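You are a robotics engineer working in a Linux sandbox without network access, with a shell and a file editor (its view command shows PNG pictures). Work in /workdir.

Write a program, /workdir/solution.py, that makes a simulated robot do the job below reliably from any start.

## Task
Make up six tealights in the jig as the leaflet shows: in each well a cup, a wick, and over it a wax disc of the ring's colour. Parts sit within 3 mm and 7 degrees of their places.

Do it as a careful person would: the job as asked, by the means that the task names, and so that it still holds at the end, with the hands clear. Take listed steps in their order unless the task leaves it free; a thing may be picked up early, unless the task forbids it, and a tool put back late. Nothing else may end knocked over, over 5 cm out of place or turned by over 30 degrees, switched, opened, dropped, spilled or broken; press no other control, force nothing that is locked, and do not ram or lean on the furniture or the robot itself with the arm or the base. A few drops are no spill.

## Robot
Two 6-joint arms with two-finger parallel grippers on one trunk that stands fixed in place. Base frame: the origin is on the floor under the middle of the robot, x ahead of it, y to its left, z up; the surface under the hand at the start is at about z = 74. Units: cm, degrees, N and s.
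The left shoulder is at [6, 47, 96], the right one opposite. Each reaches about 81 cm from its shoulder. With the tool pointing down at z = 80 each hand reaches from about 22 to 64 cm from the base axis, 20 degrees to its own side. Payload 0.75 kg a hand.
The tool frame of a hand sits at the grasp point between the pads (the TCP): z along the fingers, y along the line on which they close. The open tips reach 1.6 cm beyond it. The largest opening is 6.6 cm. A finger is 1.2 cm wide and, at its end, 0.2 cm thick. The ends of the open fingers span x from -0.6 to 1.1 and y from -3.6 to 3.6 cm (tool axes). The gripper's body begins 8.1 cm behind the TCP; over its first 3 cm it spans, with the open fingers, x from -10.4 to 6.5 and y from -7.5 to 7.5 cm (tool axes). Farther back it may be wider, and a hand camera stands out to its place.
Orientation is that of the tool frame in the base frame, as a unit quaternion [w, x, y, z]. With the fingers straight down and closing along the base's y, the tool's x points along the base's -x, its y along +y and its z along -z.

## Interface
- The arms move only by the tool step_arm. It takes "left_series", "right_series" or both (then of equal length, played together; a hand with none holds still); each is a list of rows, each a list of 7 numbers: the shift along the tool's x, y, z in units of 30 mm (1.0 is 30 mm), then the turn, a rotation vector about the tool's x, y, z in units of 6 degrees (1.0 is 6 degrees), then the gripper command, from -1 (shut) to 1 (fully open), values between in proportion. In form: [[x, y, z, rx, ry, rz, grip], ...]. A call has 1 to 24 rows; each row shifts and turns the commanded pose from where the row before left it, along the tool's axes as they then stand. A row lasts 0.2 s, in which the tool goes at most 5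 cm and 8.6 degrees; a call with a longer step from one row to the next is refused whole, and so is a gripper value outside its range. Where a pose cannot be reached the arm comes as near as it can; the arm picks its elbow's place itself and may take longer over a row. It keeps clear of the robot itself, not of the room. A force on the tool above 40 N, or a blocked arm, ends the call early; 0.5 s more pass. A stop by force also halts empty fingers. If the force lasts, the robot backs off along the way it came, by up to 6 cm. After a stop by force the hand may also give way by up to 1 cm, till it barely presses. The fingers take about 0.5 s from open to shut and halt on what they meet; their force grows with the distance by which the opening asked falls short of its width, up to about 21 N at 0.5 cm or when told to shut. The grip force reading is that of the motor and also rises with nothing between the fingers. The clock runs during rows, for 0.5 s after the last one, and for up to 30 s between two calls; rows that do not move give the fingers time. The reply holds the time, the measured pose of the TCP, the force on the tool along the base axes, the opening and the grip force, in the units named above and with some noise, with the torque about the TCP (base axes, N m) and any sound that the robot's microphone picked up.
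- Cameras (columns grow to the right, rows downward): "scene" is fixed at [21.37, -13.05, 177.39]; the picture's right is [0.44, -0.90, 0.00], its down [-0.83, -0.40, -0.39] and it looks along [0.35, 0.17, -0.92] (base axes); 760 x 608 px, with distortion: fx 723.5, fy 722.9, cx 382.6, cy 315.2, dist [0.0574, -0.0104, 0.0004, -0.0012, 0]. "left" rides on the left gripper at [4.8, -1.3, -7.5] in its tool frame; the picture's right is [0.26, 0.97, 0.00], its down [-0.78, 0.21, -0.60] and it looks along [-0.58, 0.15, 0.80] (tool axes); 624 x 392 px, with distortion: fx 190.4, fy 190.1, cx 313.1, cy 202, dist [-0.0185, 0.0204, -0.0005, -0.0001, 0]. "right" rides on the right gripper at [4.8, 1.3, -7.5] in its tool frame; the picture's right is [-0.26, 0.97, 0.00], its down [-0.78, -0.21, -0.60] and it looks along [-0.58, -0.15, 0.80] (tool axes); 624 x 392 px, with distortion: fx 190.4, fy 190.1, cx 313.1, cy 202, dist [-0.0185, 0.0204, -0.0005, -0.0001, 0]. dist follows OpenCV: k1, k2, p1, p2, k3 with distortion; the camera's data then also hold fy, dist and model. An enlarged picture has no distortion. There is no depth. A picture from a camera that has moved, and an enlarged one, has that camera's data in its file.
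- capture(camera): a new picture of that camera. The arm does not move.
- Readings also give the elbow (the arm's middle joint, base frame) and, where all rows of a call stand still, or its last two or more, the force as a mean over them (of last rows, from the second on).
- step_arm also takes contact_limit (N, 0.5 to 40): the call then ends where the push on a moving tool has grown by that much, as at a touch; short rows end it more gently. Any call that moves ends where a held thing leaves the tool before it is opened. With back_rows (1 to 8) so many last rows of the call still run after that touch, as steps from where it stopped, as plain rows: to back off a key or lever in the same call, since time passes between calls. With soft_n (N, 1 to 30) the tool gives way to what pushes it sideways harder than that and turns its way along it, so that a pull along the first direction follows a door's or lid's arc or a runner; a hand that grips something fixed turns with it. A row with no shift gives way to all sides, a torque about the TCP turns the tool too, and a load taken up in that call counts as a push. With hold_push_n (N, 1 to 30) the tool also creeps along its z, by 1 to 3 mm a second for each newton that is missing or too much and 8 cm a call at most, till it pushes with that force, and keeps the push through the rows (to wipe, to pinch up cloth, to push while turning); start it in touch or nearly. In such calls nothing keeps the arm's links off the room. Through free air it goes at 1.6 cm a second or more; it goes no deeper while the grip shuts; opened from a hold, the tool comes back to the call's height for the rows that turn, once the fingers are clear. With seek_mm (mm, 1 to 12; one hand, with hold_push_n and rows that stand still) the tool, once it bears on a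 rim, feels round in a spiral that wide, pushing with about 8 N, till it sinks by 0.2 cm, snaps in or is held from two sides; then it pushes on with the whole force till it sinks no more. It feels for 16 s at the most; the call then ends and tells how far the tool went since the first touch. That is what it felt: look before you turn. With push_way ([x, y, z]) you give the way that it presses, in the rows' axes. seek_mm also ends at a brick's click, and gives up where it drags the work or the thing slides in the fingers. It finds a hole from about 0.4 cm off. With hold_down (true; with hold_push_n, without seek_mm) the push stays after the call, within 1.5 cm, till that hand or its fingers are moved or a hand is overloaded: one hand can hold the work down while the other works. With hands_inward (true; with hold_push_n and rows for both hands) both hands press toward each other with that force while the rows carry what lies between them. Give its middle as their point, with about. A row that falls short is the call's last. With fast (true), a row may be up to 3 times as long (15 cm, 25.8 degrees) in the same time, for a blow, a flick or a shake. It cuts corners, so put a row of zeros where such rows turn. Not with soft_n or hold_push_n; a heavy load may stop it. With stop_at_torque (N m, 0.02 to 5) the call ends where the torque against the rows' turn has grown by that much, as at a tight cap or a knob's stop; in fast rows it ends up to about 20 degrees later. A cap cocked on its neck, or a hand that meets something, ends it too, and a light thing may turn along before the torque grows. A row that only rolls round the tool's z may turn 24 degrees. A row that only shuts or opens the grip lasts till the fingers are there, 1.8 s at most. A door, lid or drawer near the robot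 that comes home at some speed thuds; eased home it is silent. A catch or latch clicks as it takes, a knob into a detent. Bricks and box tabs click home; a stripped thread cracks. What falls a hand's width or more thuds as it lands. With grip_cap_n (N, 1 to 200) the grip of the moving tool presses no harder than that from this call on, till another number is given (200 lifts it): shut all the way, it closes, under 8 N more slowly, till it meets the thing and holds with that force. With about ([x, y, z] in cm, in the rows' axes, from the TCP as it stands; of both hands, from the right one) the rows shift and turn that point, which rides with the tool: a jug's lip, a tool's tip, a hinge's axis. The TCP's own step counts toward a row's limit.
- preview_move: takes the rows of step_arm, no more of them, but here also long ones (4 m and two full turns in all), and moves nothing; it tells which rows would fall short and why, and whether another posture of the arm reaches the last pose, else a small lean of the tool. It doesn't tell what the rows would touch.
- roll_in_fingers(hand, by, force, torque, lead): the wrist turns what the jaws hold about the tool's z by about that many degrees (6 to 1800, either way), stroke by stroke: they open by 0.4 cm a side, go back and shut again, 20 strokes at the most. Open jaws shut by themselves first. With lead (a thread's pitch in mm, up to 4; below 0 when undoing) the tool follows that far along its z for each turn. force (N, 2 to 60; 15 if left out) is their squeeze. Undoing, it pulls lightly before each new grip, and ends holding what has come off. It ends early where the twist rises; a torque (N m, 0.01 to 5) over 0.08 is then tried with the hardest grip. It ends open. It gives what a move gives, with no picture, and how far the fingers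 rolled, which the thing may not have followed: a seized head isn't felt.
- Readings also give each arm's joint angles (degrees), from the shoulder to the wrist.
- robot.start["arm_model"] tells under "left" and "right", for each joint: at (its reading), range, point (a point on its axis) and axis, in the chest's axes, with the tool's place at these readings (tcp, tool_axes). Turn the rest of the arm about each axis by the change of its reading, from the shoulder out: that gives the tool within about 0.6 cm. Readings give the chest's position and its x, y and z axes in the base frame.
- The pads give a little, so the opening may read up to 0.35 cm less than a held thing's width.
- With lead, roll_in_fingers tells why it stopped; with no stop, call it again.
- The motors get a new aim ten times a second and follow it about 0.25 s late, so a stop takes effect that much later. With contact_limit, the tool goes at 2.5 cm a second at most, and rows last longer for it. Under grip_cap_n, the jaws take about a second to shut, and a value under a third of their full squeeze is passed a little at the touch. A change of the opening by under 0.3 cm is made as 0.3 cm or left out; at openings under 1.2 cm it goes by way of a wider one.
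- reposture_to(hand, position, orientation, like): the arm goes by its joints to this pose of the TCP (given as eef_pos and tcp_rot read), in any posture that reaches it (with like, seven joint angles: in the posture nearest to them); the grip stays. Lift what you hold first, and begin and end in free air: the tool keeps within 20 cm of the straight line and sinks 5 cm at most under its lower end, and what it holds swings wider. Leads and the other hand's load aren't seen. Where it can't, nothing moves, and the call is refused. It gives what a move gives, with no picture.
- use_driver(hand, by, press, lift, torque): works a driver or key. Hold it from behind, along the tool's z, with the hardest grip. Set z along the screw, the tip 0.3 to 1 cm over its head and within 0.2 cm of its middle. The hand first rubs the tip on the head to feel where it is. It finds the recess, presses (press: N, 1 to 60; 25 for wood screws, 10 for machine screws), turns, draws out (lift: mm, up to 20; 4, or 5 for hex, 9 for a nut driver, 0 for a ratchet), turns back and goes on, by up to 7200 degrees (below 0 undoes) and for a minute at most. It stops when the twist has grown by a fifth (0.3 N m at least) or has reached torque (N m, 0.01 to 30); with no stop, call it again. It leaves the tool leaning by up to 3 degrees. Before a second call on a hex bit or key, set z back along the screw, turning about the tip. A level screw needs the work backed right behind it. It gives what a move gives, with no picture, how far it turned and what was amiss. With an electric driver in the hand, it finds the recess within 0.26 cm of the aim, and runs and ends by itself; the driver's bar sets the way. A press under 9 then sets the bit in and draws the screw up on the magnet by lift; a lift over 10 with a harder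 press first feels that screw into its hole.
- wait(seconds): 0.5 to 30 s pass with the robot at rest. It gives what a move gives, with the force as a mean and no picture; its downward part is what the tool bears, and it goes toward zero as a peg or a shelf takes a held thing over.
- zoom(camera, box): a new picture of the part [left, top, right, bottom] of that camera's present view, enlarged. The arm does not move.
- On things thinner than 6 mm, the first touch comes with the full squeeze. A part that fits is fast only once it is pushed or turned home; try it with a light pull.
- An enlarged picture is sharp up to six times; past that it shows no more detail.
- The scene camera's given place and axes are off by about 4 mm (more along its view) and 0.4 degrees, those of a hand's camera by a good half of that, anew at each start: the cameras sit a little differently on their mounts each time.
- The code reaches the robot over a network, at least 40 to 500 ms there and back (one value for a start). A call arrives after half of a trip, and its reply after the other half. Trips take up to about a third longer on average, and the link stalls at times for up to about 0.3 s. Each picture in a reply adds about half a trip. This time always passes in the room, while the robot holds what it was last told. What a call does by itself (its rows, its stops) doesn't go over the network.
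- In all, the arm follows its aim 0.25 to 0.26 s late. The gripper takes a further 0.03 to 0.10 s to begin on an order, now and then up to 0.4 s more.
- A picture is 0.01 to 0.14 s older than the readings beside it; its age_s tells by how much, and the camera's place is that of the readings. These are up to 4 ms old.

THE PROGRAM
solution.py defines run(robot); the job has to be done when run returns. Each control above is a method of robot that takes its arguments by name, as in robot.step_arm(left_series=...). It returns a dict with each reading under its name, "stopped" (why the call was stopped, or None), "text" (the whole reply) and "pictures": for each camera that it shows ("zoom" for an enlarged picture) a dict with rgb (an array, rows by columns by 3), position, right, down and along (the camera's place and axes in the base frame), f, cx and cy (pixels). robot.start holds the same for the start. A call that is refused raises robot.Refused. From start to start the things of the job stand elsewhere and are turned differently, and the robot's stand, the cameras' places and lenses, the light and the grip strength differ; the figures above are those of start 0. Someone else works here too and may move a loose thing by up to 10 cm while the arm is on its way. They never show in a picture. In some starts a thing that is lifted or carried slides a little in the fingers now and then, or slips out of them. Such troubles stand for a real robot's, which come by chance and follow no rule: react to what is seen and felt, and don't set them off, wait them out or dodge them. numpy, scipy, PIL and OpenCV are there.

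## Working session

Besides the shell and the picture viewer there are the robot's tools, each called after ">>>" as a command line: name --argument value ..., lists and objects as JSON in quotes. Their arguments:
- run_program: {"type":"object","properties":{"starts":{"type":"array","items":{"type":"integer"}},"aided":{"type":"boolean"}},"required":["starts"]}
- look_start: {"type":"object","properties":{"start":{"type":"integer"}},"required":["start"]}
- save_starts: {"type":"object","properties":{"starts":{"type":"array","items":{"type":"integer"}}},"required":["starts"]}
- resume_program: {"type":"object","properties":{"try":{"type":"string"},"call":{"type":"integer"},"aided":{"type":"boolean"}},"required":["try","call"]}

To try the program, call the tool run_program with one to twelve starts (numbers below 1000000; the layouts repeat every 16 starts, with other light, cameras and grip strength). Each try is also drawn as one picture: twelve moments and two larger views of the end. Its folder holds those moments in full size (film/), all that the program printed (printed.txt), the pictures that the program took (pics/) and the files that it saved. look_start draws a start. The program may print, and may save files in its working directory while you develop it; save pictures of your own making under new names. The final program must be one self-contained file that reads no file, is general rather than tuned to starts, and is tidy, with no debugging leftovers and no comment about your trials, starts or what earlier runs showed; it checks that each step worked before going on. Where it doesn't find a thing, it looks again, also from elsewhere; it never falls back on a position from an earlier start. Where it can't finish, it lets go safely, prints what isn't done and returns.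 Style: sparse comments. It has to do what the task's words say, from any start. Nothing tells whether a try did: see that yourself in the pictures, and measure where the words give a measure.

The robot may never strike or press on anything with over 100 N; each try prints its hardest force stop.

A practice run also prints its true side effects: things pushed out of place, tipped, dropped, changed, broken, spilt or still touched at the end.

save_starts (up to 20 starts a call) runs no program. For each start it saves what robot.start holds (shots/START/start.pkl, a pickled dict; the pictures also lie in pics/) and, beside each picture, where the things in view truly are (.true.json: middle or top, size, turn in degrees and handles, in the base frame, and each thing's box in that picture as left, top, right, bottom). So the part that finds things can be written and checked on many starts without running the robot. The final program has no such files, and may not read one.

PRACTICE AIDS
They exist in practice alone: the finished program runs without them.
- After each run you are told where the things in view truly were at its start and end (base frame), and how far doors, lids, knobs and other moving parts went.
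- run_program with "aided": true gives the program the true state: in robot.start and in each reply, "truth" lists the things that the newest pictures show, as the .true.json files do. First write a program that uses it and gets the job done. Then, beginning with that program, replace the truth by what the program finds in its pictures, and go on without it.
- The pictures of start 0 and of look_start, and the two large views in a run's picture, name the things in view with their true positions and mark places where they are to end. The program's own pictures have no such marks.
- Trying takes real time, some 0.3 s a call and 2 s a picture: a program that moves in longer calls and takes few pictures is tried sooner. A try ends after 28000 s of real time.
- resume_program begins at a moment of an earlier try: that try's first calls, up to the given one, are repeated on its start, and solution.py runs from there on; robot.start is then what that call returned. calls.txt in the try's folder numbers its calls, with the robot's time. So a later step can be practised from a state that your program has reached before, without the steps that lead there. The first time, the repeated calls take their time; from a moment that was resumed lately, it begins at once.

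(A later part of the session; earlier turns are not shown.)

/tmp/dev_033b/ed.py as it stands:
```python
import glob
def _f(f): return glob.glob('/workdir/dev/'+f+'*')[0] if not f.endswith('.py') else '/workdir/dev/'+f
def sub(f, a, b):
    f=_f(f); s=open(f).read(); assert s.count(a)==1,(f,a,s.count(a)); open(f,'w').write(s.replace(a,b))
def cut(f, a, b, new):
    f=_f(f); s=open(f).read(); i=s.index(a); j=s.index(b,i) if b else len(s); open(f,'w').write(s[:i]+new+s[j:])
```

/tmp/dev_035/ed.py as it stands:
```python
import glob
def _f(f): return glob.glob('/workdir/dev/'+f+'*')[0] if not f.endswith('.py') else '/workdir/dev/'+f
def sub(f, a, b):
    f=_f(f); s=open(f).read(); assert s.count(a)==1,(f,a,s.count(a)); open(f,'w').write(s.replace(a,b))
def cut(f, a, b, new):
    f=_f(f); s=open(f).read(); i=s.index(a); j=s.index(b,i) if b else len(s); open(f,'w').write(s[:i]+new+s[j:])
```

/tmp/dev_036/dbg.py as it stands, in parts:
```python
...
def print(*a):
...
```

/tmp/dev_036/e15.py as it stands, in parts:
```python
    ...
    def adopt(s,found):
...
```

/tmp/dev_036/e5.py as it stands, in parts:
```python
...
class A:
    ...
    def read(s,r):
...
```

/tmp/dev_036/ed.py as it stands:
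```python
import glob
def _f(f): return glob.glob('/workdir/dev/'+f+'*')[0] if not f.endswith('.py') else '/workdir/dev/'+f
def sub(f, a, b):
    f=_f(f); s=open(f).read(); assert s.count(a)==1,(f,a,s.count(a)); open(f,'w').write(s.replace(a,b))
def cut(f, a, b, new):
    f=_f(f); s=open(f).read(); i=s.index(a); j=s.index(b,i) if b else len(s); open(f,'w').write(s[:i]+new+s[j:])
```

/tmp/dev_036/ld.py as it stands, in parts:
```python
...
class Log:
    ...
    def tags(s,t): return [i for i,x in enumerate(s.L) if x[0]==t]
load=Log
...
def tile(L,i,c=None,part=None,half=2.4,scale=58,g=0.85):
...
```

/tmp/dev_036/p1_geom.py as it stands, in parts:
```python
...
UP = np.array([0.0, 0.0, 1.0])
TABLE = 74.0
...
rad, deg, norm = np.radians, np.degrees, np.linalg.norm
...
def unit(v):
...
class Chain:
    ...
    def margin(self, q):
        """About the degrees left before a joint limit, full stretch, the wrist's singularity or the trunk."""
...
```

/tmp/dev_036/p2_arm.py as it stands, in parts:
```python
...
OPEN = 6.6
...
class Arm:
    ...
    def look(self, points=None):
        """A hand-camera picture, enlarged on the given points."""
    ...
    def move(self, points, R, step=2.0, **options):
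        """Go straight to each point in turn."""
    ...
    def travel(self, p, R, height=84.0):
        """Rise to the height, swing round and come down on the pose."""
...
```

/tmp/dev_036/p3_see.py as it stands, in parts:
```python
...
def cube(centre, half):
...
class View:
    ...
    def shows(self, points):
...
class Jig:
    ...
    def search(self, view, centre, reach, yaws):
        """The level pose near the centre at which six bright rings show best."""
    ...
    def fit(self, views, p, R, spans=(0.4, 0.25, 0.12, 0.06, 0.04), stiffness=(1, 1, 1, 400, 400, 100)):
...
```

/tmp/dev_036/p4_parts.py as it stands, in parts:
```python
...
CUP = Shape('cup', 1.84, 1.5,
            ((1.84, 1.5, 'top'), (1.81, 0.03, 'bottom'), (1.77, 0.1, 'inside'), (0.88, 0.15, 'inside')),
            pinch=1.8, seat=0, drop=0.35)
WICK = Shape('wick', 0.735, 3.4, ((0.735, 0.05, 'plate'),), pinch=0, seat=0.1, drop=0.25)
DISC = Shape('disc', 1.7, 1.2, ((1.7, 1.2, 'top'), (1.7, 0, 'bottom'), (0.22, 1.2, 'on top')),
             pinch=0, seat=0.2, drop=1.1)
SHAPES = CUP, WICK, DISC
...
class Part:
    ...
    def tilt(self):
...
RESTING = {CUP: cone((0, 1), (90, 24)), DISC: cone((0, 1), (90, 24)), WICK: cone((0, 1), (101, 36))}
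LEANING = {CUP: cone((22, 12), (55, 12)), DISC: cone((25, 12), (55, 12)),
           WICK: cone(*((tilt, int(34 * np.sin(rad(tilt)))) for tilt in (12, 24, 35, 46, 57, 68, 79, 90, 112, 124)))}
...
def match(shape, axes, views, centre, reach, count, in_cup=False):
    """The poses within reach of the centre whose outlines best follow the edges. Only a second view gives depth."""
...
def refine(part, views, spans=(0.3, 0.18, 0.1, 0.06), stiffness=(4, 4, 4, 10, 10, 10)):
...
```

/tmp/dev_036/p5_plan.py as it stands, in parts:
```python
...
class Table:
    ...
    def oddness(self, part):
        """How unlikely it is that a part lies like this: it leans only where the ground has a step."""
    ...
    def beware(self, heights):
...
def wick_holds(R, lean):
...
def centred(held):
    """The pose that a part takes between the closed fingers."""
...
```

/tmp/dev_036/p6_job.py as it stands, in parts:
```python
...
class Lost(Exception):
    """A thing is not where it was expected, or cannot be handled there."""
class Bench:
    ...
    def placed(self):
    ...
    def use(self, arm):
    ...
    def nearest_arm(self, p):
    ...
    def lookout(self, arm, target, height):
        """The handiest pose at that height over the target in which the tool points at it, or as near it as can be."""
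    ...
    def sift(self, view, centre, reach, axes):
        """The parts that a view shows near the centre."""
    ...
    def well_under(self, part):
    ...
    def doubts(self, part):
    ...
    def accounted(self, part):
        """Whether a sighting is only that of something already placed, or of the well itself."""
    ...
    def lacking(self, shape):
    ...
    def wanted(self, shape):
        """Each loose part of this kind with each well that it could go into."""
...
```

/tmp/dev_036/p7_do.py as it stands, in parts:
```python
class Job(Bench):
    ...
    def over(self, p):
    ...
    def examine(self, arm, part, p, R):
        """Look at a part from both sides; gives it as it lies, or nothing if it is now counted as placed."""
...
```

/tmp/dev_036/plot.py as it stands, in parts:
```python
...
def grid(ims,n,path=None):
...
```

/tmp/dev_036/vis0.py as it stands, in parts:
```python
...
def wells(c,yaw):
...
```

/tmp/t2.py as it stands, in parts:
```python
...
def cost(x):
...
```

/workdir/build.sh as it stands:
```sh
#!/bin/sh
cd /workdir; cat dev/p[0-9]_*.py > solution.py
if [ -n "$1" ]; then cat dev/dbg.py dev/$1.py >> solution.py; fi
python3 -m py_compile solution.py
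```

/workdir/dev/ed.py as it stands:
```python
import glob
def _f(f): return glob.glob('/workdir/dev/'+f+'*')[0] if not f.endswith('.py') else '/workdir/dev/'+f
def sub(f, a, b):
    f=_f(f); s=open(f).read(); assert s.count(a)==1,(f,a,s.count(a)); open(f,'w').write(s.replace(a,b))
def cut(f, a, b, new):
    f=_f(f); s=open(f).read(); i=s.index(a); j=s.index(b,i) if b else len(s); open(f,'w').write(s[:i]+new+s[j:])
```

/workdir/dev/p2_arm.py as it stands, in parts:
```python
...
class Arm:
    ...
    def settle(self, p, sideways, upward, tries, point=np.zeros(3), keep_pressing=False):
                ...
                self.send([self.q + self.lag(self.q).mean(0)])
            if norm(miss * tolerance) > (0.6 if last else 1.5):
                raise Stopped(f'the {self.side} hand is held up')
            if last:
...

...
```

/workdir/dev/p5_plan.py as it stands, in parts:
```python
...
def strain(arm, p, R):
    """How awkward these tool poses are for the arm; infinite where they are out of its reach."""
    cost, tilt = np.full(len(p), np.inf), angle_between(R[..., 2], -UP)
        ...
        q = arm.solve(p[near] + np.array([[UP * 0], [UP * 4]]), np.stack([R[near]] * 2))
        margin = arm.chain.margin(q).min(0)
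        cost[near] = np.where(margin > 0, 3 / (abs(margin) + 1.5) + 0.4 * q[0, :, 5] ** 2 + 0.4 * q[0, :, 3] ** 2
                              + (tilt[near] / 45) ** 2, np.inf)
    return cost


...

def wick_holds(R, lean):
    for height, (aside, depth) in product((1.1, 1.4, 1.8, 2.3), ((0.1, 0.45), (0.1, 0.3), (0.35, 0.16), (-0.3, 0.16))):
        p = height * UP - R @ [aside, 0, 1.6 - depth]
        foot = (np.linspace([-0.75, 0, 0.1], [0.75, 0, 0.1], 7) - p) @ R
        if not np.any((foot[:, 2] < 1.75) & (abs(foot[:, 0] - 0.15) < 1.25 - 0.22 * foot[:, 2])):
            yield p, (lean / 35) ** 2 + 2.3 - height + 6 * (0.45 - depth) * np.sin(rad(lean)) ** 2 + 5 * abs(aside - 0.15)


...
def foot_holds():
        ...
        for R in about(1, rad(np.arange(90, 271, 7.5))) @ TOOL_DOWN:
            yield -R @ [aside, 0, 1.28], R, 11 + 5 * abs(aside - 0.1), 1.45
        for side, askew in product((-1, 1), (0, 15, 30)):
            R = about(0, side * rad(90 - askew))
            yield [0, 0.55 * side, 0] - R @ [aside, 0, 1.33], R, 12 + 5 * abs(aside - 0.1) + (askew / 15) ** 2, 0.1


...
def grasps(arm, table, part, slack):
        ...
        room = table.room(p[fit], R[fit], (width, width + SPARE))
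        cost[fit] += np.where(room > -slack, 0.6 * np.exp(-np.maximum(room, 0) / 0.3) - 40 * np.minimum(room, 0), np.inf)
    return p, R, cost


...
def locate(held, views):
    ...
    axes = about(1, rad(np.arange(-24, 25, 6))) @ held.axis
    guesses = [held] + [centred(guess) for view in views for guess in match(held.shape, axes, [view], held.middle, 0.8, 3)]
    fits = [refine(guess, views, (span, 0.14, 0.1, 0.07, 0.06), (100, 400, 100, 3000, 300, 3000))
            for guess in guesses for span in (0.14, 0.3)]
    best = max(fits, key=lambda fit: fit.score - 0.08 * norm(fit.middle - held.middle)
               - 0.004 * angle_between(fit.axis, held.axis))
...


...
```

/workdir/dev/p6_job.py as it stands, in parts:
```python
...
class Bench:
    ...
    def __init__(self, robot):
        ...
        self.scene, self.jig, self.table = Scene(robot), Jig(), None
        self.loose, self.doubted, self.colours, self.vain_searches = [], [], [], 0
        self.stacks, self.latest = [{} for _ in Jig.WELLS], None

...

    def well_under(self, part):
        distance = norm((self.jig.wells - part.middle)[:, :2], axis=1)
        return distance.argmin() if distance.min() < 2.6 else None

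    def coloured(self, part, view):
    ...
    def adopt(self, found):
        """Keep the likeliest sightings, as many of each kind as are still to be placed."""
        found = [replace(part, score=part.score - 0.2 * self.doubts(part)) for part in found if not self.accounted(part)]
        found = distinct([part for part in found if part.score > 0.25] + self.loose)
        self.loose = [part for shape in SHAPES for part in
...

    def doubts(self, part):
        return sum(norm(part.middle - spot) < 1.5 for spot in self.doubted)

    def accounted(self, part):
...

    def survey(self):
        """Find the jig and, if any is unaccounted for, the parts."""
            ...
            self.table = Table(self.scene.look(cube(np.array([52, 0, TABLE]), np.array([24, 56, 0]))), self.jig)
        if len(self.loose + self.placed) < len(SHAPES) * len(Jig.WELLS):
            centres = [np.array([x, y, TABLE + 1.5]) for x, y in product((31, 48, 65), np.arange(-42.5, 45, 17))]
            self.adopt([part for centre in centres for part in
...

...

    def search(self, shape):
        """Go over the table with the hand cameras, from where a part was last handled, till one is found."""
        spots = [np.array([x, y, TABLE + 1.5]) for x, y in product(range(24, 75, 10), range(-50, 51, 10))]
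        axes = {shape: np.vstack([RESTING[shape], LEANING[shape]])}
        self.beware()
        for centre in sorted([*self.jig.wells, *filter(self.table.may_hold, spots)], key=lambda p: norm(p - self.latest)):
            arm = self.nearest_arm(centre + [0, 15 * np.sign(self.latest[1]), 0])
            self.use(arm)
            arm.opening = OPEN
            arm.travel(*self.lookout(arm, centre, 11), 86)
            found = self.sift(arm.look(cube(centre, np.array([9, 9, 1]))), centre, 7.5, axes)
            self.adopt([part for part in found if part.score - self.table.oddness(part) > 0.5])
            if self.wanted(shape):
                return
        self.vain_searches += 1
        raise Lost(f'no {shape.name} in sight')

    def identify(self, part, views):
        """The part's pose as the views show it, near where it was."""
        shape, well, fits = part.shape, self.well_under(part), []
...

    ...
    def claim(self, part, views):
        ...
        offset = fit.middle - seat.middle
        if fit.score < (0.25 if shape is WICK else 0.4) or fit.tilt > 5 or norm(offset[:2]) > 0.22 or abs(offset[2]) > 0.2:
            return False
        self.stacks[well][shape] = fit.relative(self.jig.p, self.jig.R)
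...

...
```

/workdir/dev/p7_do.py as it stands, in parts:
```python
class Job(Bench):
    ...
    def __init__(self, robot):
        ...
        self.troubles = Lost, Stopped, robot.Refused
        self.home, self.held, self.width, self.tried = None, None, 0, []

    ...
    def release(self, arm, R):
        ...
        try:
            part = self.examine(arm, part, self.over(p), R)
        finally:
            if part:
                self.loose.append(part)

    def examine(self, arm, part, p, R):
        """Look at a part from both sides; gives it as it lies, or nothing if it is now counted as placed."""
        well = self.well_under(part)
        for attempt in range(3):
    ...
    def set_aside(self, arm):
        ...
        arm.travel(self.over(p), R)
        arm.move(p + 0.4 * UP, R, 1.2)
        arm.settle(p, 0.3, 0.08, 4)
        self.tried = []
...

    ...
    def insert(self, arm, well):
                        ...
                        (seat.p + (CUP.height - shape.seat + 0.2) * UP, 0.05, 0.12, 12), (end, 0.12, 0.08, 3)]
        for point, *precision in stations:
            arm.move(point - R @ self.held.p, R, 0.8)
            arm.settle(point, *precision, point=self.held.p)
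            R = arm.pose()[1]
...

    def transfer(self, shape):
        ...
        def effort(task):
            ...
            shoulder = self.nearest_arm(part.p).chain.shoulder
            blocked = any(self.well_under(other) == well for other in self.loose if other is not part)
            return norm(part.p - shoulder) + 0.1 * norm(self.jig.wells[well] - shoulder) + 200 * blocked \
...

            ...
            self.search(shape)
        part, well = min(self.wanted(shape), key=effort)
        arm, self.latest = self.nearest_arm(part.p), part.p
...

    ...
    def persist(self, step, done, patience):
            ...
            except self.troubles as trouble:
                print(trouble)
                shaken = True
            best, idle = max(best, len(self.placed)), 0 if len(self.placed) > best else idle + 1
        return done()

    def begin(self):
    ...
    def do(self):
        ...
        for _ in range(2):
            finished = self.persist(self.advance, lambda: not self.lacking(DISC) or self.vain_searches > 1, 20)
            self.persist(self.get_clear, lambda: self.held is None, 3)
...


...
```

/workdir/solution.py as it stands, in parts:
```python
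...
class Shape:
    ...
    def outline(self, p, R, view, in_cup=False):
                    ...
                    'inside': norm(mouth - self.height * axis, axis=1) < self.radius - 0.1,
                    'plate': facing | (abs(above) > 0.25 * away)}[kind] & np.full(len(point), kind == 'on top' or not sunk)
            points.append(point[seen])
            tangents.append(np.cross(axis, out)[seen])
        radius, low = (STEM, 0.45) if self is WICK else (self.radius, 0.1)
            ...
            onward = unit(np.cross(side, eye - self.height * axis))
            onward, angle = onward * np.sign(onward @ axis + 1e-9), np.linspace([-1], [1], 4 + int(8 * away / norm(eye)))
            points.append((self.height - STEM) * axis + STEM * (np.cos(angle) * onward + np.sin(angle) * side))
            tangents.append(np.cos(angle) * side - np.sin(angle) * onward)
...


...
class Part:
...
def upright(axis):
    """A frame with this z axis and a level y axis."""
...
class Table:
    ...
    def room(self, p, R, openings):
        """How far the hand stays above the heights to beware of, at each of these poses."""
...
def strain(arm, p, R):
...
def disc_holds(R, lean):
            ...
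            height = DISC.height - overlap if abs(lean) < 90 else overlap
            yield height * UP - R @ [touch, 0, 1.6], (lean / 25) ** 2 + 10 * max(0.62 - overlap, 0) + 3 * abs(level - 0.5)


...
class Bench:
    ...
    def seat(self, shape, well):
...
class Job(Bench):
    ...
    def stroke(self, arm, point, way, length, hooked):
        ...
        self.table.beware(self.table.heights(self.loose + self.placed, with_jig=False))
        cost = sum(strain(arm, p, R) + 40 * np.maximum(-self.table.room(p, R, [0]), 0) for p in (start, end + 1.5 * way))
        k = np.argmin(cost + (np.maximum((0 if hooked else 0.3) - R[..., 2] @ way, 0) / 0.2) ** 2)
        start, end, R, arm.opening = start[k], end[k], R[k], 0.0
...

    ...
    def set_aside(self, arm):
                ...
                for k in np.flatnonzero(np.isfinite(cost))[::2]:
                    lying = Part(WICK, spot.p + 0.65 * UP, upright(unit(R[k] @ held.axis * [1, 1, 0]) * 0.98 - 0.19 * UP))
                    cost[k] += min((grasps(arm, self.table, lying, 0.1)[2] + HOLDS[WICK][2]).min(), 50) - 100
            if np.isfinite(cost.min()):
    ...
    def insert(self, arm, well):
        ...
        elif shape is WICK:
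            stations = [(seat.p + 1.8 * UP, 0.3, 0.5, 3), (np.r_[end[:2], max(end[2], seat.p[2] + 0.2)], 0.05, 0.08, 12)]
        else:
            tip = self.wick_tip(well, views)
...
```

```bash
cd /workdir && cat > /tmp/ed1.py <<'E'
exec(open('/workdir/dev/ed.py').read())
sub('p2_arm',"""            if norm(miss * tolerance) > (0.6 if last else 1.5):
""","""            if norm(miss * tolerance) > (1.5 if not last else 0.6 if keep_pressing else 0.2 + norm(tolerance)):
""")
sub('p5_plan',"""        margin = arm.chain.margin(q).min(0)
        cost[near] = np.where(margin > 0, 3 / (abs(margin) + 1.5) + 0.4 * q[0, :, 5] ** 2 + 0.4 * q[0, :, 3] ** 2
                              + (tilt[near] / 45) ** 2, np.inf)
""","""        margin, (_, _, elbow, forearm, _, roll) = arm.chain.margin(q).min(0), q[0].T
        cost[near] = np.where(margin > 0, 3 / (abs(margin) + 1.5) + 0.4 * (forearm ** 2 + roll ** 2)
                              + 0.35 / np.tan(np.clip(-elbow, 0.3, np.pi / 2)) ** 2 + (tilt[near] / 45) ** 2, np.inf)
""")
sub('p5_plan','''"""How awkward these tool poses are for the arm; infinite where they are out of its reach."""''',
 '''"""How awkward these tool poses are; infinite where out of reach. A stretched arm holds its aim badly."""''')
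sub('p5_plan',"""def wick_holds(R, lean):
    for height""","""def wick_holds(R, lean):
    helpless = 4 * (lean > 85) + 4 * (lean > 95) + 8 * (lean < -70)  # the hand could not stand it up
    for height""")
sub('p5_plan',"""            yield p, (lean / 35) ** 2 + 2.3 - height + 6 * (0.45 - depth) * np.sin(rad(lean)) ** 2 + 5 * abs(aside - 0.15)
""","""            shallow = 6 * (0.45 - depth) * np.sin(rad(lean)) ** 2 + 5 * abs(aside - 0.15)
            yield p, (lean / 35) ** 2 + 2.3 - height + shallow + helpless
""")
sub('p5_plan',"R, 11 + 5 * abs(aside - 0.1), 1.45","R, 19 + 5 * abs(aside - 0.1), 1.45")
sub('p5_plan',"R, 12 + 5 * abs(aside - 0.1) + (askew","R, 20 + 5 * abs(aside - 0.1) + (askew")
sub('p5_plan',"""        cost[fit] += np.where(room > -slack, 0.6 * np.exp(-np.maximum(room, 0) / 0.3) - 40 * np.minimum(room, 0), np.inf)
""","""        cramped = 0.6 * np.exp(-np.maximum(room, 0) / 0.3) - 60 * np.minimum(room, 0)
        cost[fit] += np.where(room > -slack, cramped, np.inf)
""")
cut('p5_plan',"    guesses = [held] + [centred","    best = max(fits","""    across = unit(np.cross(held.p - views[0].position, [0, 1, 0]))
    guesses = [replace(held, p=held.p + slide * across) for slide in (0, -0.2, 0.2, -0.4, 0.4)]
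    guesses += [centred(guess) for view in views for guess in match(held.shape, axes, [view], held.middle, 0.8, 3)]
    fits = [refine(guess, views, (0.14, 0.14, 0.1, 0.07, 0.06), (100, 400, 100, 3000, 300, 3000)) for guess in guesses]
""")
# bench
sub('p6_job',"self.colours, self.vain_searches = [], [], [], 0","self.colours, self.searched_in_vain = [], [], [], []")
sub('p6_job',"""    def well_under(self, part):
        distance = norm((self.jig.wells - part.middle)[:, :2], axis=1)
        return distance.argmin() if distance.min() < 2.6 else None
""","""    def well_under(self, part):
        distance = norm((self.jig.wells - part.middle)[:, :2], axis=1)
        return distance.argmin() if distance.min() < 2.6 else None
""")
sub('p6_job',"""    def survey(self):""","""    def missing(self, shape):
        \"\"\"Whether fewer parts of this kind are surely in sight than are still to be placed.\"\"\"
        return sum(part.shape is shape and part.score > 0.45 for part in self.loose) < len(self.lacking(shape))

    def survey(self):""")
sub('p6_job',"        if len(self.loose + self.placed) < len(SHAPES) * len(Jig.WELLS):\n","        if any(map(self.missing, SHAPES)):\n")
cut('p6_job',"    def search(self, shape):","    def identify",'''    def search(self, shape):
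        """Go over the table with the hand cameras, from where a part was last handled, till none is missing."""
        spots = [np.array([x, y, TABLE + 1.5]) for x, y in product(range(24, 75, 10), range(-50, 51, 10))]
        spots = sorted([*self.jig.wells, *filter(self.table.may_hold, spots)], key=lambda p: norm(p - self.latest))
        axes = {shape: np.vstack([RESTING[shape], LEANING[shape]])}
        self.beware()
        for centre in [part.middle for part in self.loose if part.shape is shape and part.score <= 0.45] + spots:
            arm = self.nearest_arm(centre + [0, 15 * np.sign(self.latest[1]), 0])
            self.use(arm)
            arm.opening = OPEN
            arm.travel(*self.lookout(arm, centre, 11), 86)
            found = self.sift(arm.look(cube(centre, np.array([9, 9, 1]))), centre, 7.5, axes)
            self.adopt([part for part in found if part.score - self.table.oddness(part) > 0.5])
            if self.wanted(shape) and not self.missing(shape):
                return
        self.searched_in_vain.append(shape)
        raise Lost(f'a {shape.name} is not in sight')

''')
sub('p6_job',"""        if fit.score < (0.25 if shape is WICK else 0.4) or fit.tilt > 5 or norm(offset[:2]) > 0.22 or abs(offset[2]) > 0.2:
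""","""        if fit.score < (0.4 if shape is CUP else 0.25) or fit.tilt > 5 or max(norm(offset[:2]), abs(offset[2])) > 0.22:
""")
sub('p6_job',"""    def doubts(self, part):
        return sum(norm(part.middle - spot) < 1.5 for spot in self.doubted)
""","""    def doubts(self, p):
        \"\"\"How often something has gone wrong at this point.\"\"\"
        return sum(norm(p - spot) < 1.5 for spot in self.doubted)
""")
sub('p6_job',"""        found = [replace(part, score=part.score - 0.2 * self.doubts(part)) for part in found if not self.accounted(part)]
""","""        found = [replace(part, score=part.score - 0.2 * self.doubts(part.middle))
                 for part in found if not self.accounted(part)]
""")
# job
sub('p7_do',"""        try:
            part = self.examine(arm, part, self.over(p), R)
        finally:
            if part:
                self.loose.append(part)
""","""        try:
            part = self.examine(arm, part, self.over(p), R)
        except self.troubles:
            self.loose.append(replace(part, score=0.3))
            raise
        if part:
            self.loose.append(part)
""")
sub('p7_do',"""        arm.move(p + 0.4 * UP, R, 1.2)
""","""        arm.move(p + 0.4 * UP, R, 0.5)
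""")
sub('p7_do',"""        for point, *precision in stations:
            arm.move(point - R @ self.held.p, R, 0.8)
""","""        self.visits[well] += 1
        for point, *precision in stations:
            arm.move(point - R @ self.held.p, R, 0.5)
""")
sub('p7_do',"self.home, self.held, self.width, self.tried = None, None, 0, []","self.home, self.held, self.width, self.tried, self.visits = None, None, 0, [], [0] * len(Jig.WELLS)")
cut('p7_do',"            blocked = any(","        part, well = min(","""            blocked = any(norm(other.middle - self.jig.wells[well]) < 4.2 for other in self.loose if other is not part)
            return norm(part.p - shoulder) + 0.1 * norm(self.jig.wells[well] - shoulder) + 200 * blocked \\
                + 30 * (self.doubts(part.middle) + self.visits[well]) + 100 * max(0.6 - part.score, 0)

        if not self.wanted(shape) or self.missing(shape) and shape not in self.searched_in_vain:
            self.search(shape)
""")
sub('p7_do',"""                print(trouble)
                shaken = True
""","""                print(trouble)
                shaken = True
                if 'left the tool' in str(trouble):
                    self.held = None
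""")
sub('p7_do',"lambda: not self.lacking(DISC) or self.vain_searches > 1, 20)","lambda: not self.lacking(DISC) or self.searched_in_vain[3:], 20)")
E
python3 /tmp/ed1.py && ./build.sh e14 && python3 -c "import solution" && awk 'length>120{print FILENAME": "FNR": "length}' dev/p?_*.py
```

```text
dev/p4_parts.py: 31: 123
dev/p4_parts.py: 44: 121
dev/p5_plan.py: 195: 122
dev/p7_do.py: 38: 121
dev/p7_do.py: 188: 122
dev/p7_do.py: 242: 121
```

```bash
cd /workdir && cat > /tmp/ed2.py <<'E'
exec(open('/workdir/dev/ed.py').read())
sub('p7_do',"""            self.loose.append(replace(part, score=0.3))
            raise Lost(f'no room""","""            self.loose.append(part)
            self.doubted.append(part.middle)
            raise Lost(f'no room""")
sub('p4_parts',"""                    'plate': facing | (abs(above) > 0.25 * away)}[kind] & np.full(len(point), kind == 'on top' or not sunk)
""","""                    'plate': facing | (abs(above) > 0.25 * away)}[kind]
            seen = seen & np.full(len(point), kind == 'on top' or not sunk)
""")
sub('p4_parts',"""            onward, angle = onward * np.sign(onward @ axis + 1e-9), np.linspace([-1], [1], 4 + int(8 * away / norm(eye)))
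""","""            onward *= np.sign(onward @ axis + 1e-9)
            angle = np.linspace([-1], [1], 4 + int(8 * away / norm(eye)))
""")
sub('p5_plan',"""            yield height * UP - R @ [touch, 0, 1.6], (lean / 25) ** 2 + 10 * max(0.62 - overlap, 0) + 3 * abs(level - 0.5)
""","""            shallow = 10 * max(0.62 - overlap, 0) + 3 * abs(level - 0.5)
            yield height * UP - R @ [touch, 0, 1.6], (lean / 25) ** 2 + shallow
""")
sub('p7_do',"""        cost = sum(strain(arm, p, R) + 40 * np.maximum(-self.table.room(p, R, [0]), 0) for p in (start, end + 1.5 * way))
""","""        cost = sum(strain(arm, p, R) - 40 * np.minimum(self.table.room(p, R, [0]), 0) for p in (start, end + 1.5 * way))
""")
sub('p7_do',"""                    lying = Part(WICK, spot.p + 0.65 * UP, upright(unit(R[k] @ held.axis * [1, 1, 0]) * 0.98 - 0.19 * UP))
""","""                    axis = unit(R[k] @ held.axis * [1, 1, 0]) * 0.98 - 0.19 * UP
                    lying = Part(WICK, spot.p + 0.65 * UP, upright(axis))
""")
sub('p7_do',"""            stations = [(seat.p + 1.8 * UP, 0.3, 0.5, 3), (np.r_[end[:2], max(end[2], seat.p[2] + 0.2)], 0.05, 0.08, 12)]
""","""            end[2] = max(end[2], seat.p[2] + 0.2)
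            stations = [(seat.p + 1.8 * UP, 0.3, 0.5, 3), (end, 0.05, 0.08, 12)]
""")
E
python3 /tmp/ed2.py && ./build.sh e14 && python3 -c "import solution" && awk 'length>120{print FILENAME": "FNR": "length}' dev/p?_*.py; python3 -m pyflakes solution.py 2>/dev/null | head
```

```text
(no output)
```

>>> run_program --starts '[17,18,37,22,23,24]'

```text
start 17: the program ran to its end; ended at 2438 s after 1136 calls; force stops 0; side effects: none; picture: runs/037_start17/film.png
truly, at the start (base frame, cm): tealight jig middle [53.5, 3.0, 75.1], turned -90.0 degrees; tealight cup middle [48.4, 41.4, 75.3], turned -42.0 degrees; wick middle [68.5, 18.9, 75.7], turned 135.0 degrees; cream wax disc middle [66.9, -20.2, 75.5], turned -146.0 degrees; tealight cup middle [40.5, 17.5, 75.3], turned 85.0 degrees; wick middle [49.0, 21.9, 76.6], turned -37.0 degrees; red wax disc middle [55.4, -11.3, 75.3], turned 118.0 degrees; tealight cup middle [58.7, 41.4, 75.3], turned 176.0 degrees; wick middle [61.7, 36.2, 76.6], turned -13.0 degrees; green wax disc middle [54.5, -30.0, 75.5], turned -90.0 degrees; tealight cup middle [67.3, 39.4, 75.6], turned -118.0 degrees; wick middle [49.6, -13.9, 76.6], turned 137.0 degrees; red wax disc middle [41.4, -11.5, 75.2], turned -23.0 degrees; tealight cup middle [55.6, 35.5, 75.6], turned 101.0 degrees; wick middle [57.3, -23.1, 76.6], turned 32.0 degrees; green wax disc middle [67.5, -10.6, 75.1], turned -51.0 degrees
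truly, at the end (base frame, cm): tealight jig middle [53.7, 3.7, 75.1], turned -89.0 degrees; tealight cup middle [50.3, 10.2, 76.3], turned -145.0 degrees; wick middle [68.5, 18.9, 75.7], turned 135.0 degrees; cream wax disc middle [66.9, -20.2, 75.5], turned -146.0 degrees; tealight cup middle [56.8, 10.3, 76.3], turned 89.0 degrees; wick middle [50.2, 10.1, 77.4], turned -75.0 degrees; red wax disc middle [55.4, -11.3, 75.3], turned 118.0 degrees; tealight cup middle [57.1, -2.9, 76.3], turned 72.0 degrees; wick middle [56.8, 10.3, 77.4], turned -60.0 degrees; green wax disc middle [54.5, -30.0, 75.5], turned -90.0 degrees; tealight cup middle [50.5, -3.0, 76.3], turned 164.0 degrees; wick middle [57.0, -2.8, 77.4], turned 147.0 degrees; red wax disc middle [41.4, -11.5, 75.2], turned -23.0 degrees; tealight cup middle [57.0, 3.7, 76.3], turned 40.0 degrees; wick middle [50.3, 3.6, 77.4], turned 55.0 degrees; green wax disc middle [67.5, -10.6, 75.1], turned -51.0 degrees
.99 -0.13] 6.00 False from [44.3   4.59 76.23] -79.33
 512  2427 stroke [40.87  7.76 76.23] [0.96 0.28] 6.00 False from [49.23  3.86 76.23] -73.46
Not done: 1 of the wells lack their wick.
Not done: 6 of the wells lack their disc.
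                                                                                                                                                                                                                                                                                                                                                                                                                                                                                                                                                                                                                                                                                                                                                                                                                                                                                                                                                                                                                                                                                                                                                                                                                                                                                                                                                                                                                                                                                                                                                                                                                                                                                                                                                                                                                                                                                                                                                                                                                                                                                
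t 2436 placed 11 events: 191 a wick is not in sight; 266 no wick there; 289 no wick there; 358 a wick is not in sight; 440 a wick is not in sight; 509 a wick is not in sight; 516 Not done: 1 of the wells lack their wick.; 516 Not done: 6 of the wells lack their disc.

start 18: the program ran to its end; ended at 1318 s after 828 calls; force stops 0; side effects: none; picture: runs/037_start18/film.png
truly, at the start (base frame, cm): tealight jig middle [53.5, -2.0, 75.1], turned -90.0 degrees; tealight cup middle [64.8, 26.1, 75.6], turned 158.0 degrees; wick middle [54.6, 11.7, 75.7], turned 0.0 degrees; cream wax disc middle [47.9, -18.2, 75.5], turned 171.0 degrees; tealight cup middle [49.9, 34.1, 75.6], turned -154.0 degrees; wick middle [45.7, 12.1, 75.7], turned 140.0 degrees; red wax disc middle [41.2, -16.4, 75.1], turned 50.0 degrees; tealight cup middle [67.2, 15.7, 75.6], turned -44.0 degrees; wick middle [54.0, 27.6, 76.6], turned 61.0 degrees; green wax disc middle [61.7, -37.6, 75.5], turned 35.0 degrees; tealight cup middle [59.0, 33.1, 75.6], turned 140.0 degrees; wick middle [50.0, -23.5, 76.6], turned 48.0 degrees; red wax disc middle [68.6, -27.5, 75.2], turned -42.0 degrees; tealight cup middle [48.5, 22.7, 75.6], turned -170.0 degrees; wick middle [58.7, -22.2, 76.6], turned 95.0 degrees; green wax disc middle [61.4, -30.8, 75.5], turned 83.0 degrees
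truly, at the end (base frame, cm): tealight jig middle [52.9, -2.6, 75.1], turned -93.0 degrees; tealight cup middle [49.3, -9.0, 76.3], turned 124.0 degrees; wick middle [56.1, -2.7, 77.4], turned -6.0 degrees; cream wax disc middle [55.8, -9.4, 76.3], turned -162.0 degrees; tealight cup middle [49.9, 4.2, 76.3], turned 171.0 degrees; wick middle [56.3, 3.9, 77.4], turned 143.0 degrees; red wax disc middle [49.5, -2.5, 76.3], turned 24.0 degrees; tealight cup middle [55.8, -9.3, 76.3], turned -70.0 degrees; wick middle [49.8, 4.2, 77.4], turned 37.0 degrees; green wax disc middle [49.2, -8.9, 76.3], turned 89.0 degrees; tealight cup middle [49.6, -2.4, 76.3], turned 104.0 degrees; wick middle [55.7, -9.4, 77.4], turned 81.0 degrees; red wax disc middle [56.4, 3.9, 76.3], turned -36.0 degrees; tealight cup middle [56.4, 3.9, 76.3], turned 177.0 degrees; wick middle [49.5, -2.4, 77.4], turned 132.0 degrees; green wax disc middle [56.1, -2.7, 76.3], turned 129.0 degrees
-0.4, -1.1]
 329  1254     settle [ 0.5 -0.7  0.5] (0.12, 0.08, 3) [-4.1, -9.8, 4.3]
 331  1261 SEATED 0 <cdisc [32.43  6.13 75.68] t0@-142 s0.63> off [-0.1   0.06 -0.07]
 332  1276 stroke [28.    0.03 76.21] [ 0.99 -0.14] 6.00 False from [34.83 -0.95 76.21] -98.15
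 333  1292 stroke [34.2  -0.27 76.17] [ 0.86 -0.51] 6.00 False from [40.93 -1.76 76.17] -102.44
 334  1309 stroke [39.41 -5.21 76.15] [ 1.   -0.09] 6.00 False from [46.46 -3.81 76.15] -95.21
                                                                                                                                                                                                                                                                                                                                                                                                                                                                                                                                                                                                                                                                                                                                                                                                                                                                                                                                                                                                                                                                                                                                                                                                                                                                                                                                                                                                                                                                                                                                                                                                                                                                                                                                                                                                                                                                                                                                                                                                                                                                                
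t 1317 placed 18 events: 108 no cup there

start 37: the program ran to its end; ended at 3098 s after 1648 calls; force stops 0; side effects: none; picture: runs/037_start37/film.png
truly, at the start (base frame, cm): tealight jig middle [46.5, 0.7, 75.1], turned 5.0 degrees; tealight cup middle [61.7, 40.4, 75.2], turned 11.0 degrees; wick middle [67.5, 41.2, 74.4], turned 9.0 degrees; cream wax disc middle [67.9, -16.7, 75.2], turned 48.0 degrees; tealight cup middle [62.2, 32.0, 75.6], turned 170.0 degrees; wick middle [47.9, 23.5, 76.6], turned -34.0 degrees; red wax disc middle [41.5, -10.6, 75.2], turned -84.0 degrees; tealight cup middle [68.3, 30.2, 75.6], turned 168.0 degrees; wick middle [46.3, 34.2, 76.6], turned 87.0 degrees; green wax disc middle [57.9, -32.3, 75.5], turned 33.0 degrees; tealight cup middle [48.1, 16.9, 75.6], turned 76.0 degrees; wick middle [68.7, -23.9, 75.7], turned -12.0 degrees; red wax disc middle [52.0, -21.2, 75.5], turned 38.0 degrees; tealight cup middle [61.6, 16.3, 75.5], turned 4.0 degrees; wick middle [46.9, -26.1, 76.6], turned 13.0 degrees; green wax disc middle [60.5, -13.0, 75.5], turned -5.0 degrees
truly, at the end (base frame, cm): tealight jig middle [45.2, 0.1, 75.1], turned 8.0 degrees; tealight cup middle [32.6, 16.2, 74.7], turned -15.0 degrees; cream wax disc middle [32.7, 16.1, 74.8], turned -155.0 degrees; tealight cup middle [39.0, -4.1, 76.3], turned 114.0 degrees; wick middle [44.6, 3.3, 77.4], turned -42.0 degrees; red wax disc middle [45.5, -3.2, 76.3], turned -107.0 degrees; tealight cup middle [52.1, -2.3, 76.3], turned 87.0 degrees; wick middle [38.1, 2.4, 77.4], turned 82.0 degrees; green wax disc middle [52.1, -2.3, 76.3], turned 80.0 degrees; tealight cup middle [44.7, 3.3, 76.3], turned 80.0 degrees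; wick middle [52.1, -2.3, 77.4], turned 25.0 degrees; red wax disc middle [38.1, 2.5, 76.3], turned 116.0 degrees; tealight cup middle [45.6, -3.2, 76.3], turned 9.0 degrees; wick middle [45.5, -3.2, 77.4], turned 49.0 degrees; green wax disc middle [44.7, 3.2, 76.3], turned 82.0 degrees; tealight cup middle [38.2, 2.4, 76.3], turned -148.0 degrees
                                                                                                                                                                                                                                                                                                                                                                                                                                                                                                                                                                                                                                                                                                                                                                                                                                                                                                                                                                                                                                                                                                                                                                                                                                                                                                                                                                                                                                                                                                                                                                                                                                                                                                                                                                                                                                                                                                                                                 
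t 3097 placed 16 events: 160 SA; 211 SA; 313 SA; 338 SA; 344 STOPPED stopped in row 11 (rig; 344 stopped in row 11 (right hand): the held thing left the tool; the commanded pose is now the measured one; 384 NS 5; 385 no disc there; 410 NS 5; 412 CENTRED disc; 414 NS 5; 416 CENTRED disc; 418 NS 5; 420 no room to grip the disc; 425 NS 5; 427 CENTRED disc; 429 NS 5; 431 CENTRED disc; 433 NS 5; 435 no room to grip the disc; 440 NS 5; 442 CENTRED disc; 444 NS 5; 455 NS 5; 456 the wick no longer stands in its place; 459 SA; 464 NS 5; 465 no wick there; 534 a wick is not in sight; 603 a wick is not in sight; 672 a wick is no

start 22: the program ran to its end; ended at 1526 s after 924 calls; force stops 0; side effects: none; picture: runs/037_start22/film.png
truly, at the start (base frame, cm): tealight jig middle [58.6, -3.3, 75.1], turned 164.0 degrees; tealight cup middle [68.8, 32.5, 75.3], turned 72.0 degrees; wick middle [53.5, 33.7, 76.6], turned 178.0 degrees; cream wax disc middle [68.6, -28.3, 75.4], turned 147.0 degrees; tealight cup middle [48.0, 26.6, 75.6], turned -62.0 degrees; wick middle [47.3, 34.0, 76.6], turned -34.0 degrees; red wax disc middle [48.7, -19.9, 75.5], turned -95.0 degrees; tealight cup middle [47.3, 17.0, 75.6], turned 90.0 degrees; wick middle [56.4, 19.5, 76.6], turned -167.0 degrees; green wax disc middle [68.9, -34.2, 75.1], turned -172.0 degrees; tealight cup middle [57.5, 36.0, 75.3], turned 97.0 degrees; wick middle [67.0, -23.7, 76.6], turned 172.0 degrees; red wax disc middle [60.7, -25.4, 75.5], turned -176.0 degrees; tealight cup middle [40.7, 12.3, 75.3], turned 138.0 degrees; wick middle [60.9, -31.5, 76.6], turned -160.0 degrees; green wax disc middle [61.0, -16.5, 75.3], turned 110.0 degrees
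truly, at the end (base frame, cm): tealight jig middle [58.0, -4.4, 75.1], turned 157.0 degrees; tealight cup middle [62.8, -10.0, 76.3], turned 35.0 degrees; wick middle [50.6, -4.7, 77.4], turned 164.0 degrees; cream wax disc middle [65.3, -3.9, 76.3], turned 131.0 degrees; tealight cup middle [53.2, 1.2, 76.3], turned -97.0 degrees; wick middle [53.1, 1.2, 77.4], turned -73.0 degrees; red wax disc middle [62.7, -10.0, 76.3], turned -84.0 degrees; tealight cup middle [59.2, -1.4, 76.3], turned 66.0 degrees; wick middle [59.1, -1.3, 77.4], turned 176.0 degrees; green wax disc middle [53.1, 1.1, 76.3], turned -80.0 degrees; tealight cup middle [65.3, -3.9, 76.3], turned 28.0 degrees; wick middle [65.3, -3.9, 77.4], turned -146.0 degrees; red wax disc middle [59.2, -1.4, 76.3], turned -121.0 degrees; tealight cup middle [50.7, -4.8, 76.3], turned 136.0 degrees; wick middle [62.7, -10.0, 77.4], turned -111.0 degrees; green wax disc middle [56.6, -7.3, 76.3], turned 109.0 degrees
00 False from [34.62 -0.64 76.21] -24.88
 353  1465 stroke [30.19  2.14 76.21] [ 0.89 -0.45] 6.00 False from [39.93 -1.21 76.21] -26.66
 354  1483 stroke [34.35 -1.33 76.21] [ 0.99 -0.1 ] 6.00 False from [44.79 -2.95 76.21] -23.98
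 355  1500 stroke [39.33 -2.61 76.2 ] [ 0.88 -0.47] 6.00 False from [50.28 -3.73 76.2 ] -27.94
 356  1516 stroke [44.22 -6.55 76.19] [ 1.   -0.06] 2.25 False from [55.74 -5.15 76.19] -21.49
                                                                                                                                                                                                                                                                                                                                                                                                                                                                                                                                                                                                                                                                                                                                                                                                                                                                                                                                                                                                                                                                                                                                                                                                                                                                                                                                                                                                                                                                                                                                                                                                                                                                                                                                                                                                                                                                                                                                                                                                                                                                                
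t 1524 placed 18 events: 255 the disc is not in the fingers as it was; 285 SA

start 23: the program ran to its end; ended at 2384 s after 1120 calls; force stops 0; side effects: none; picture: runs/037_start23/film.png
truly, at the start (base frame, cm): tealight jig middle [53.5, -2.0, 75.1], turned -90.0 degrees; tealight cup middle [46.4, 35.1, 75.6], turned 153.0 degrees; wick middle [51.7, 12.0, 75.7], turned -125.0 degrees; cream wax disc middle [54.5, -17.3, 75.5], turned -47.0 degrees; tealight cup middle [47.1, 26.5, 75.6], turned 143.0 degrees; wick middle [57.5, 11.9, 75.7], turned 123.0 degrees; red wax disc middle [47.4, -16.7, 75.5], turned -167.0 degrees; tealight cup middle [60.7, 33.3, 75.6], turned 66.0 degrees; wick middle [47.3, 11.6, 74.4], turned -177.0 degrees; green wax disc middle [68.4, -22.8, 75.5], turned 80.0 degrees; tealight cup middle [53.5, 32.1, 75.6], turned 89.0 degrees; wick middle [63.6, -16.9, 76.6], turned 14.0 degrees; red wax disc middle [58.7, -35.6, 75.5], turned 99.0 degrees; tealight cup middle [67.0, 20.4, 75.4], turned -91.0 degrees; wick middle [59.3, -15.5, 76.6], turned -35.0 degrees; green wax disc middle [49.8, -28.6, 75.5], turned 1.0 degrees
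truly, at the end (base frame, cm): tealight jig middle [53.1, -2.5, 75.1], turned -95.0 degrees; tealight cup middle [50.2, 4.4, 76.3], turned 110.0 degrees; wick middle [51.7, 12.0, 75.7], turned -125.0 degrees; cream wax disc middle [54.5, -17.3, 75.5], turned -47.0 degrees; tealight cup middle [56.8, 3.9, 76.3], turned 103.0 degrees; wick middle [56.7, 3.9, 77.4], turned 113.0 degrees; red wax disc middle [47.4, -16.7, 75.5], turned -167.0 degrees; tealight cup middle [56.3, -2.7, 76.3], turned 15.0 degrees; wick middle [50.1, 4.4, 77.4], turned 111.0 degrees; green wax disc middle [68.4, -22.8, 75.5], turned 80.0 degrees; tealight cup middle [49.7, -2.2, 76.3], turned 53.0 degrees; wick middle [49.7, -2.3, 77.4], turned 45.0 degrees; red wax disc middle [58.7, -35.6, 75.5], turned 99.0 degrees; tealight cup middle [55.8, -9.3, 76.3], turned -95.0 degrees; wick middle [55.6, -9.3, 77.4], turned -22.0 degrees; green wax disc middle [49.8, -28.6, 75.5], turned 1.0 degrees
oke [38.86 -3.61 76.2 ] [ 0.98 -0.18] 6.00 False from [46.01 -2.87 76.2 ] -100.57
 482  2374 stroke [44.05 -8.57 76.2 ] [ 0.99 -0.13] 1.50 False from [51.71 -3.44 76.2 ] -97.71
Not done: 1 of the wells lack their wick.
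Not done: 6 of the wells lack their disc.
                                                                                                                                                                                                                                                                                                                                                                                                                                                                                                                                                                                                                                                                                                                                                                                                                                                                                                                                                                                                                                                                                                                                                                                                                                                                                                                                                                                                                                                                                                                                                                                                                                                                                                                                                                                                                                                                                                                                                                                                                                                                                
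t 2383 placed 11 events: 186 a wick is not in sight; 232 SA; 335 a wick is not in sight; 407 a wick is not in sight; 479 a wick is not in sight; 486 Not done: 1 of the wells lack their wick.; 486 Not done: 6 of the wells lack their disc.

start 24: the program ran to its end; ended at 1730 s after 992 calls; force stops 0; side effects: none; picture: runs/037_start24/film.png
truly, at the start (base frame, cm): tealight jig middle [48.5, 4.8, 75.1], turned 139.0 degrees; tealight cup middle [47.3, 36.0, 75.6], turned 90.0 degrees; wick middle [64.6, 33.1, 76.6], turned 88.0 degrees; cream wax disc middle [62.5, -19.4, 75.5], turned -161.0 degrees; tealight cup middle [47.3, 29.0, 75.6], turned 90.0 degrees; wick middle [53.2, 21.5, 76.6], turned -69.0 degrees; red wax disc middle [61.2, -30.9, 75.5], turned 145.0 degrees; tealight cup middle [47.3, 22.0, 75.6], turned 90.0 degrees; wick middle [53.1, 36.5, 76.6], turned -110.0 degrees; green wax disc middle [48.3, -23.8, 75.5], turned -166.0 degrees; tealight cup middle [66.7, 21.3, 75.6], turned -143.0 degrees; wick middle [68.4, -29.6, 75.7], turned 122.0 degrees; red wax disc middle [55.3, -26.9, 75.5], turned -154.0 degrees; tealight cup middle [58.4, 41.6, 75.2], turned -70.0 degrees; wick middle [65.5, -24.5, 76.6], turned -55.0 degrees; green wax disc middle [53.0, -11.2, 75.2], turned -31.0 degrees
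truly, at the end (base frame, cm): tealight jig middle [49.5, 4.4, 75.1], turned 135.0 degrees; tealight cup middle [47.1, 11.4, 76.3], turned 23.0 degrees; wick middle [51.7, 6.7, 77.4], turned 48.0 degrees; cream wax disc middle [56.4, 2.0, 76.3], turned -136.0 degrees; tealight cup middle [42.5, 6.7, 76.3], turned 40.0 degrees; wick middle [42.4, 6.6, 77.4], turned -73.0 degrees; red wax disc middle [51.8, 6.7, 76.3], turned -177.0 degrees; tealight cup middle [51.8, 6.7, 76.3], turned 58.0 degrees; wick middle [47.0, 11.4, 77.4], turned -162.0 degrees; green wax disc middle [47.1, 2.1, 76.3], turned -136.0 degrees; tealight cup middle [51.8, -2.6, 76.3], turned 170.0 degrees; wick middle [56.3, 2.0, 77.4], turned 159.0 degrees; red wax disc middle [51.7, -2.6, 76.3], turned -134.0 degrees; tealight cup middle [56.5, 2.0, 76.3], turned -136.0 degrees; wick middle [47.0, 2.0, 77.4], turned -26.0 degrees; green wax disc middle [47.1, 11.3, 76.3], turned -23.0 degrees
2 -0.5] (0.12, 0.08, 3) [-8.0, -11.1, 2.8]
 416  1663 SEATED 5 <cdisc [40.76 -0.73 75.72] t0@-135 s0.61> off [ 0.03 -0.16 -0.04]
 417  1687 stroke [27.65 -3.21 76.21] [0.83 0.55] 6.00 False from [33.55  0.91 76.21] -38.61
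 418  1704 stroke [27.37  6.52 76.14] [ 0.93 -0.37] 6.00 False from [38.73  4.2  76.14] -39.95
 419  1721 stroke [35.3  -0.18 76.17] [0.75 0.66] 5.25 False from [44.09  2.61 76.17] -30.79
                                                                                                                                                                                                                                                                                                                                                                                                                                                                                                                                                                                                                                                                                                                                                                                                                                                                                                                                                                                                                                                                                                                                                                                                                                                                                                                                                                                                                                                                                                                                                                                                                                                                                                                                                                                                                                                                                                                                                                                                                                                                                
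t 1729 placed 18 events: 217 NS 5; 218 no wick there; 288 a wick is not in sight; 353 SA
```

```bash
cd /workdir; grep -h "survey" runs/037_start17/printed.txt | head -3;  grep -h "survey" runs/037_start23/printed.txt | head -3; cat > /tmp/t48.py <<'E'
exec(open('/workdir/dev/ld.py').read())
ims=[]
for run,c in (('037_start17',[68.5,18.9,75.7]),('037_start23',[51.7,12.0,75.7])):
    L=load(run); c=np.array(c); part=Part(WICK,c-1.7*UP,np.eye(3))
    print(run,L[L.tags('survey')[0]]['loose'][6:12])
    sc=[i for i in L.tags('scene') if i<21 and L[i]['v'].shows(cube(c,2)).all()][-1:]
    hs=[]
    for i in L.tags('look'):
        if 100<i<290:
            v=L[i]['v']
            if v.shows(cube(c,1.0)).all() and norm(v.position-c)<26: hs.append(i)
    print(sc,hs)
    for i in (sc+hs)[:5]:
        ims.append(tile(L,i,c,half=3.2,scale=40))
    while len(ims)%5: ims.append(ims[-1]*0)
grid(ims,5,'/tmp/a.png')
E
python3 /tmp/t48.py
```

```text
  21    12 survey [53.4   2.47 76.2 ] -89.85 [5, 5, 5] [6, 6, 6]
 211   952 survey [33.38  0.64 76.2 ] -76.46 [0, 5, 6] [0, 6, 6]
 286  1246 survey [33.37  0.64 76.2 ] -76.45 [0, 0, 6] [0, 2, 6]
  21    11 survey [53.18 -2.6  76.2 ] -90.23 [6, 4, 6] [6, 6, 6]
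 206   958 survey [34.38 -0.7  76.2 ] -91.44 [0, 5, 6] [0, 6, 6]
 355  1707 survey [34.38 -0.7  76.2 ] -91.45 [0, 0, 6] [0, 1, 6]
037_start17 [<wick [ 45.75 -17.67  74.9 ] t0@110 s0.82>, <wick [61.49 35.65 74.9 ] t0@-165 s0.81>, <wick [48.85 21.35 74.9 ] t0@-160 s0.78>, <wick [ 57.27 -23.64  74.91] t0@128 s0.74>, <wick [68.35 18.4  74.01] t0@-180 s0.62>, <cdisc [ 50.68 -23.27  74.95] t2@136 s0.94>]
[19] [179, 264, 265, 287, 288]
037_start23 [<wick [ 49.51 -34.31  74.91] t1@120 s0.77>, <wick [ 63.17 -17.51  74.91] t0@154 s0.72>, <wick [ 58.89 -16.14  74.91] t0@174 s0.68>, <wick [46.96 12.68 74.73] t99@-89 s0.75>, <cdisc [ 54.17 -17.86  74.93] t1@173 s0.94>, <cdisc [ 47.59 -23.07  74.92] t1@174 s0.94>]
[18] [153, 158, 167, 223, 224, 227]
```

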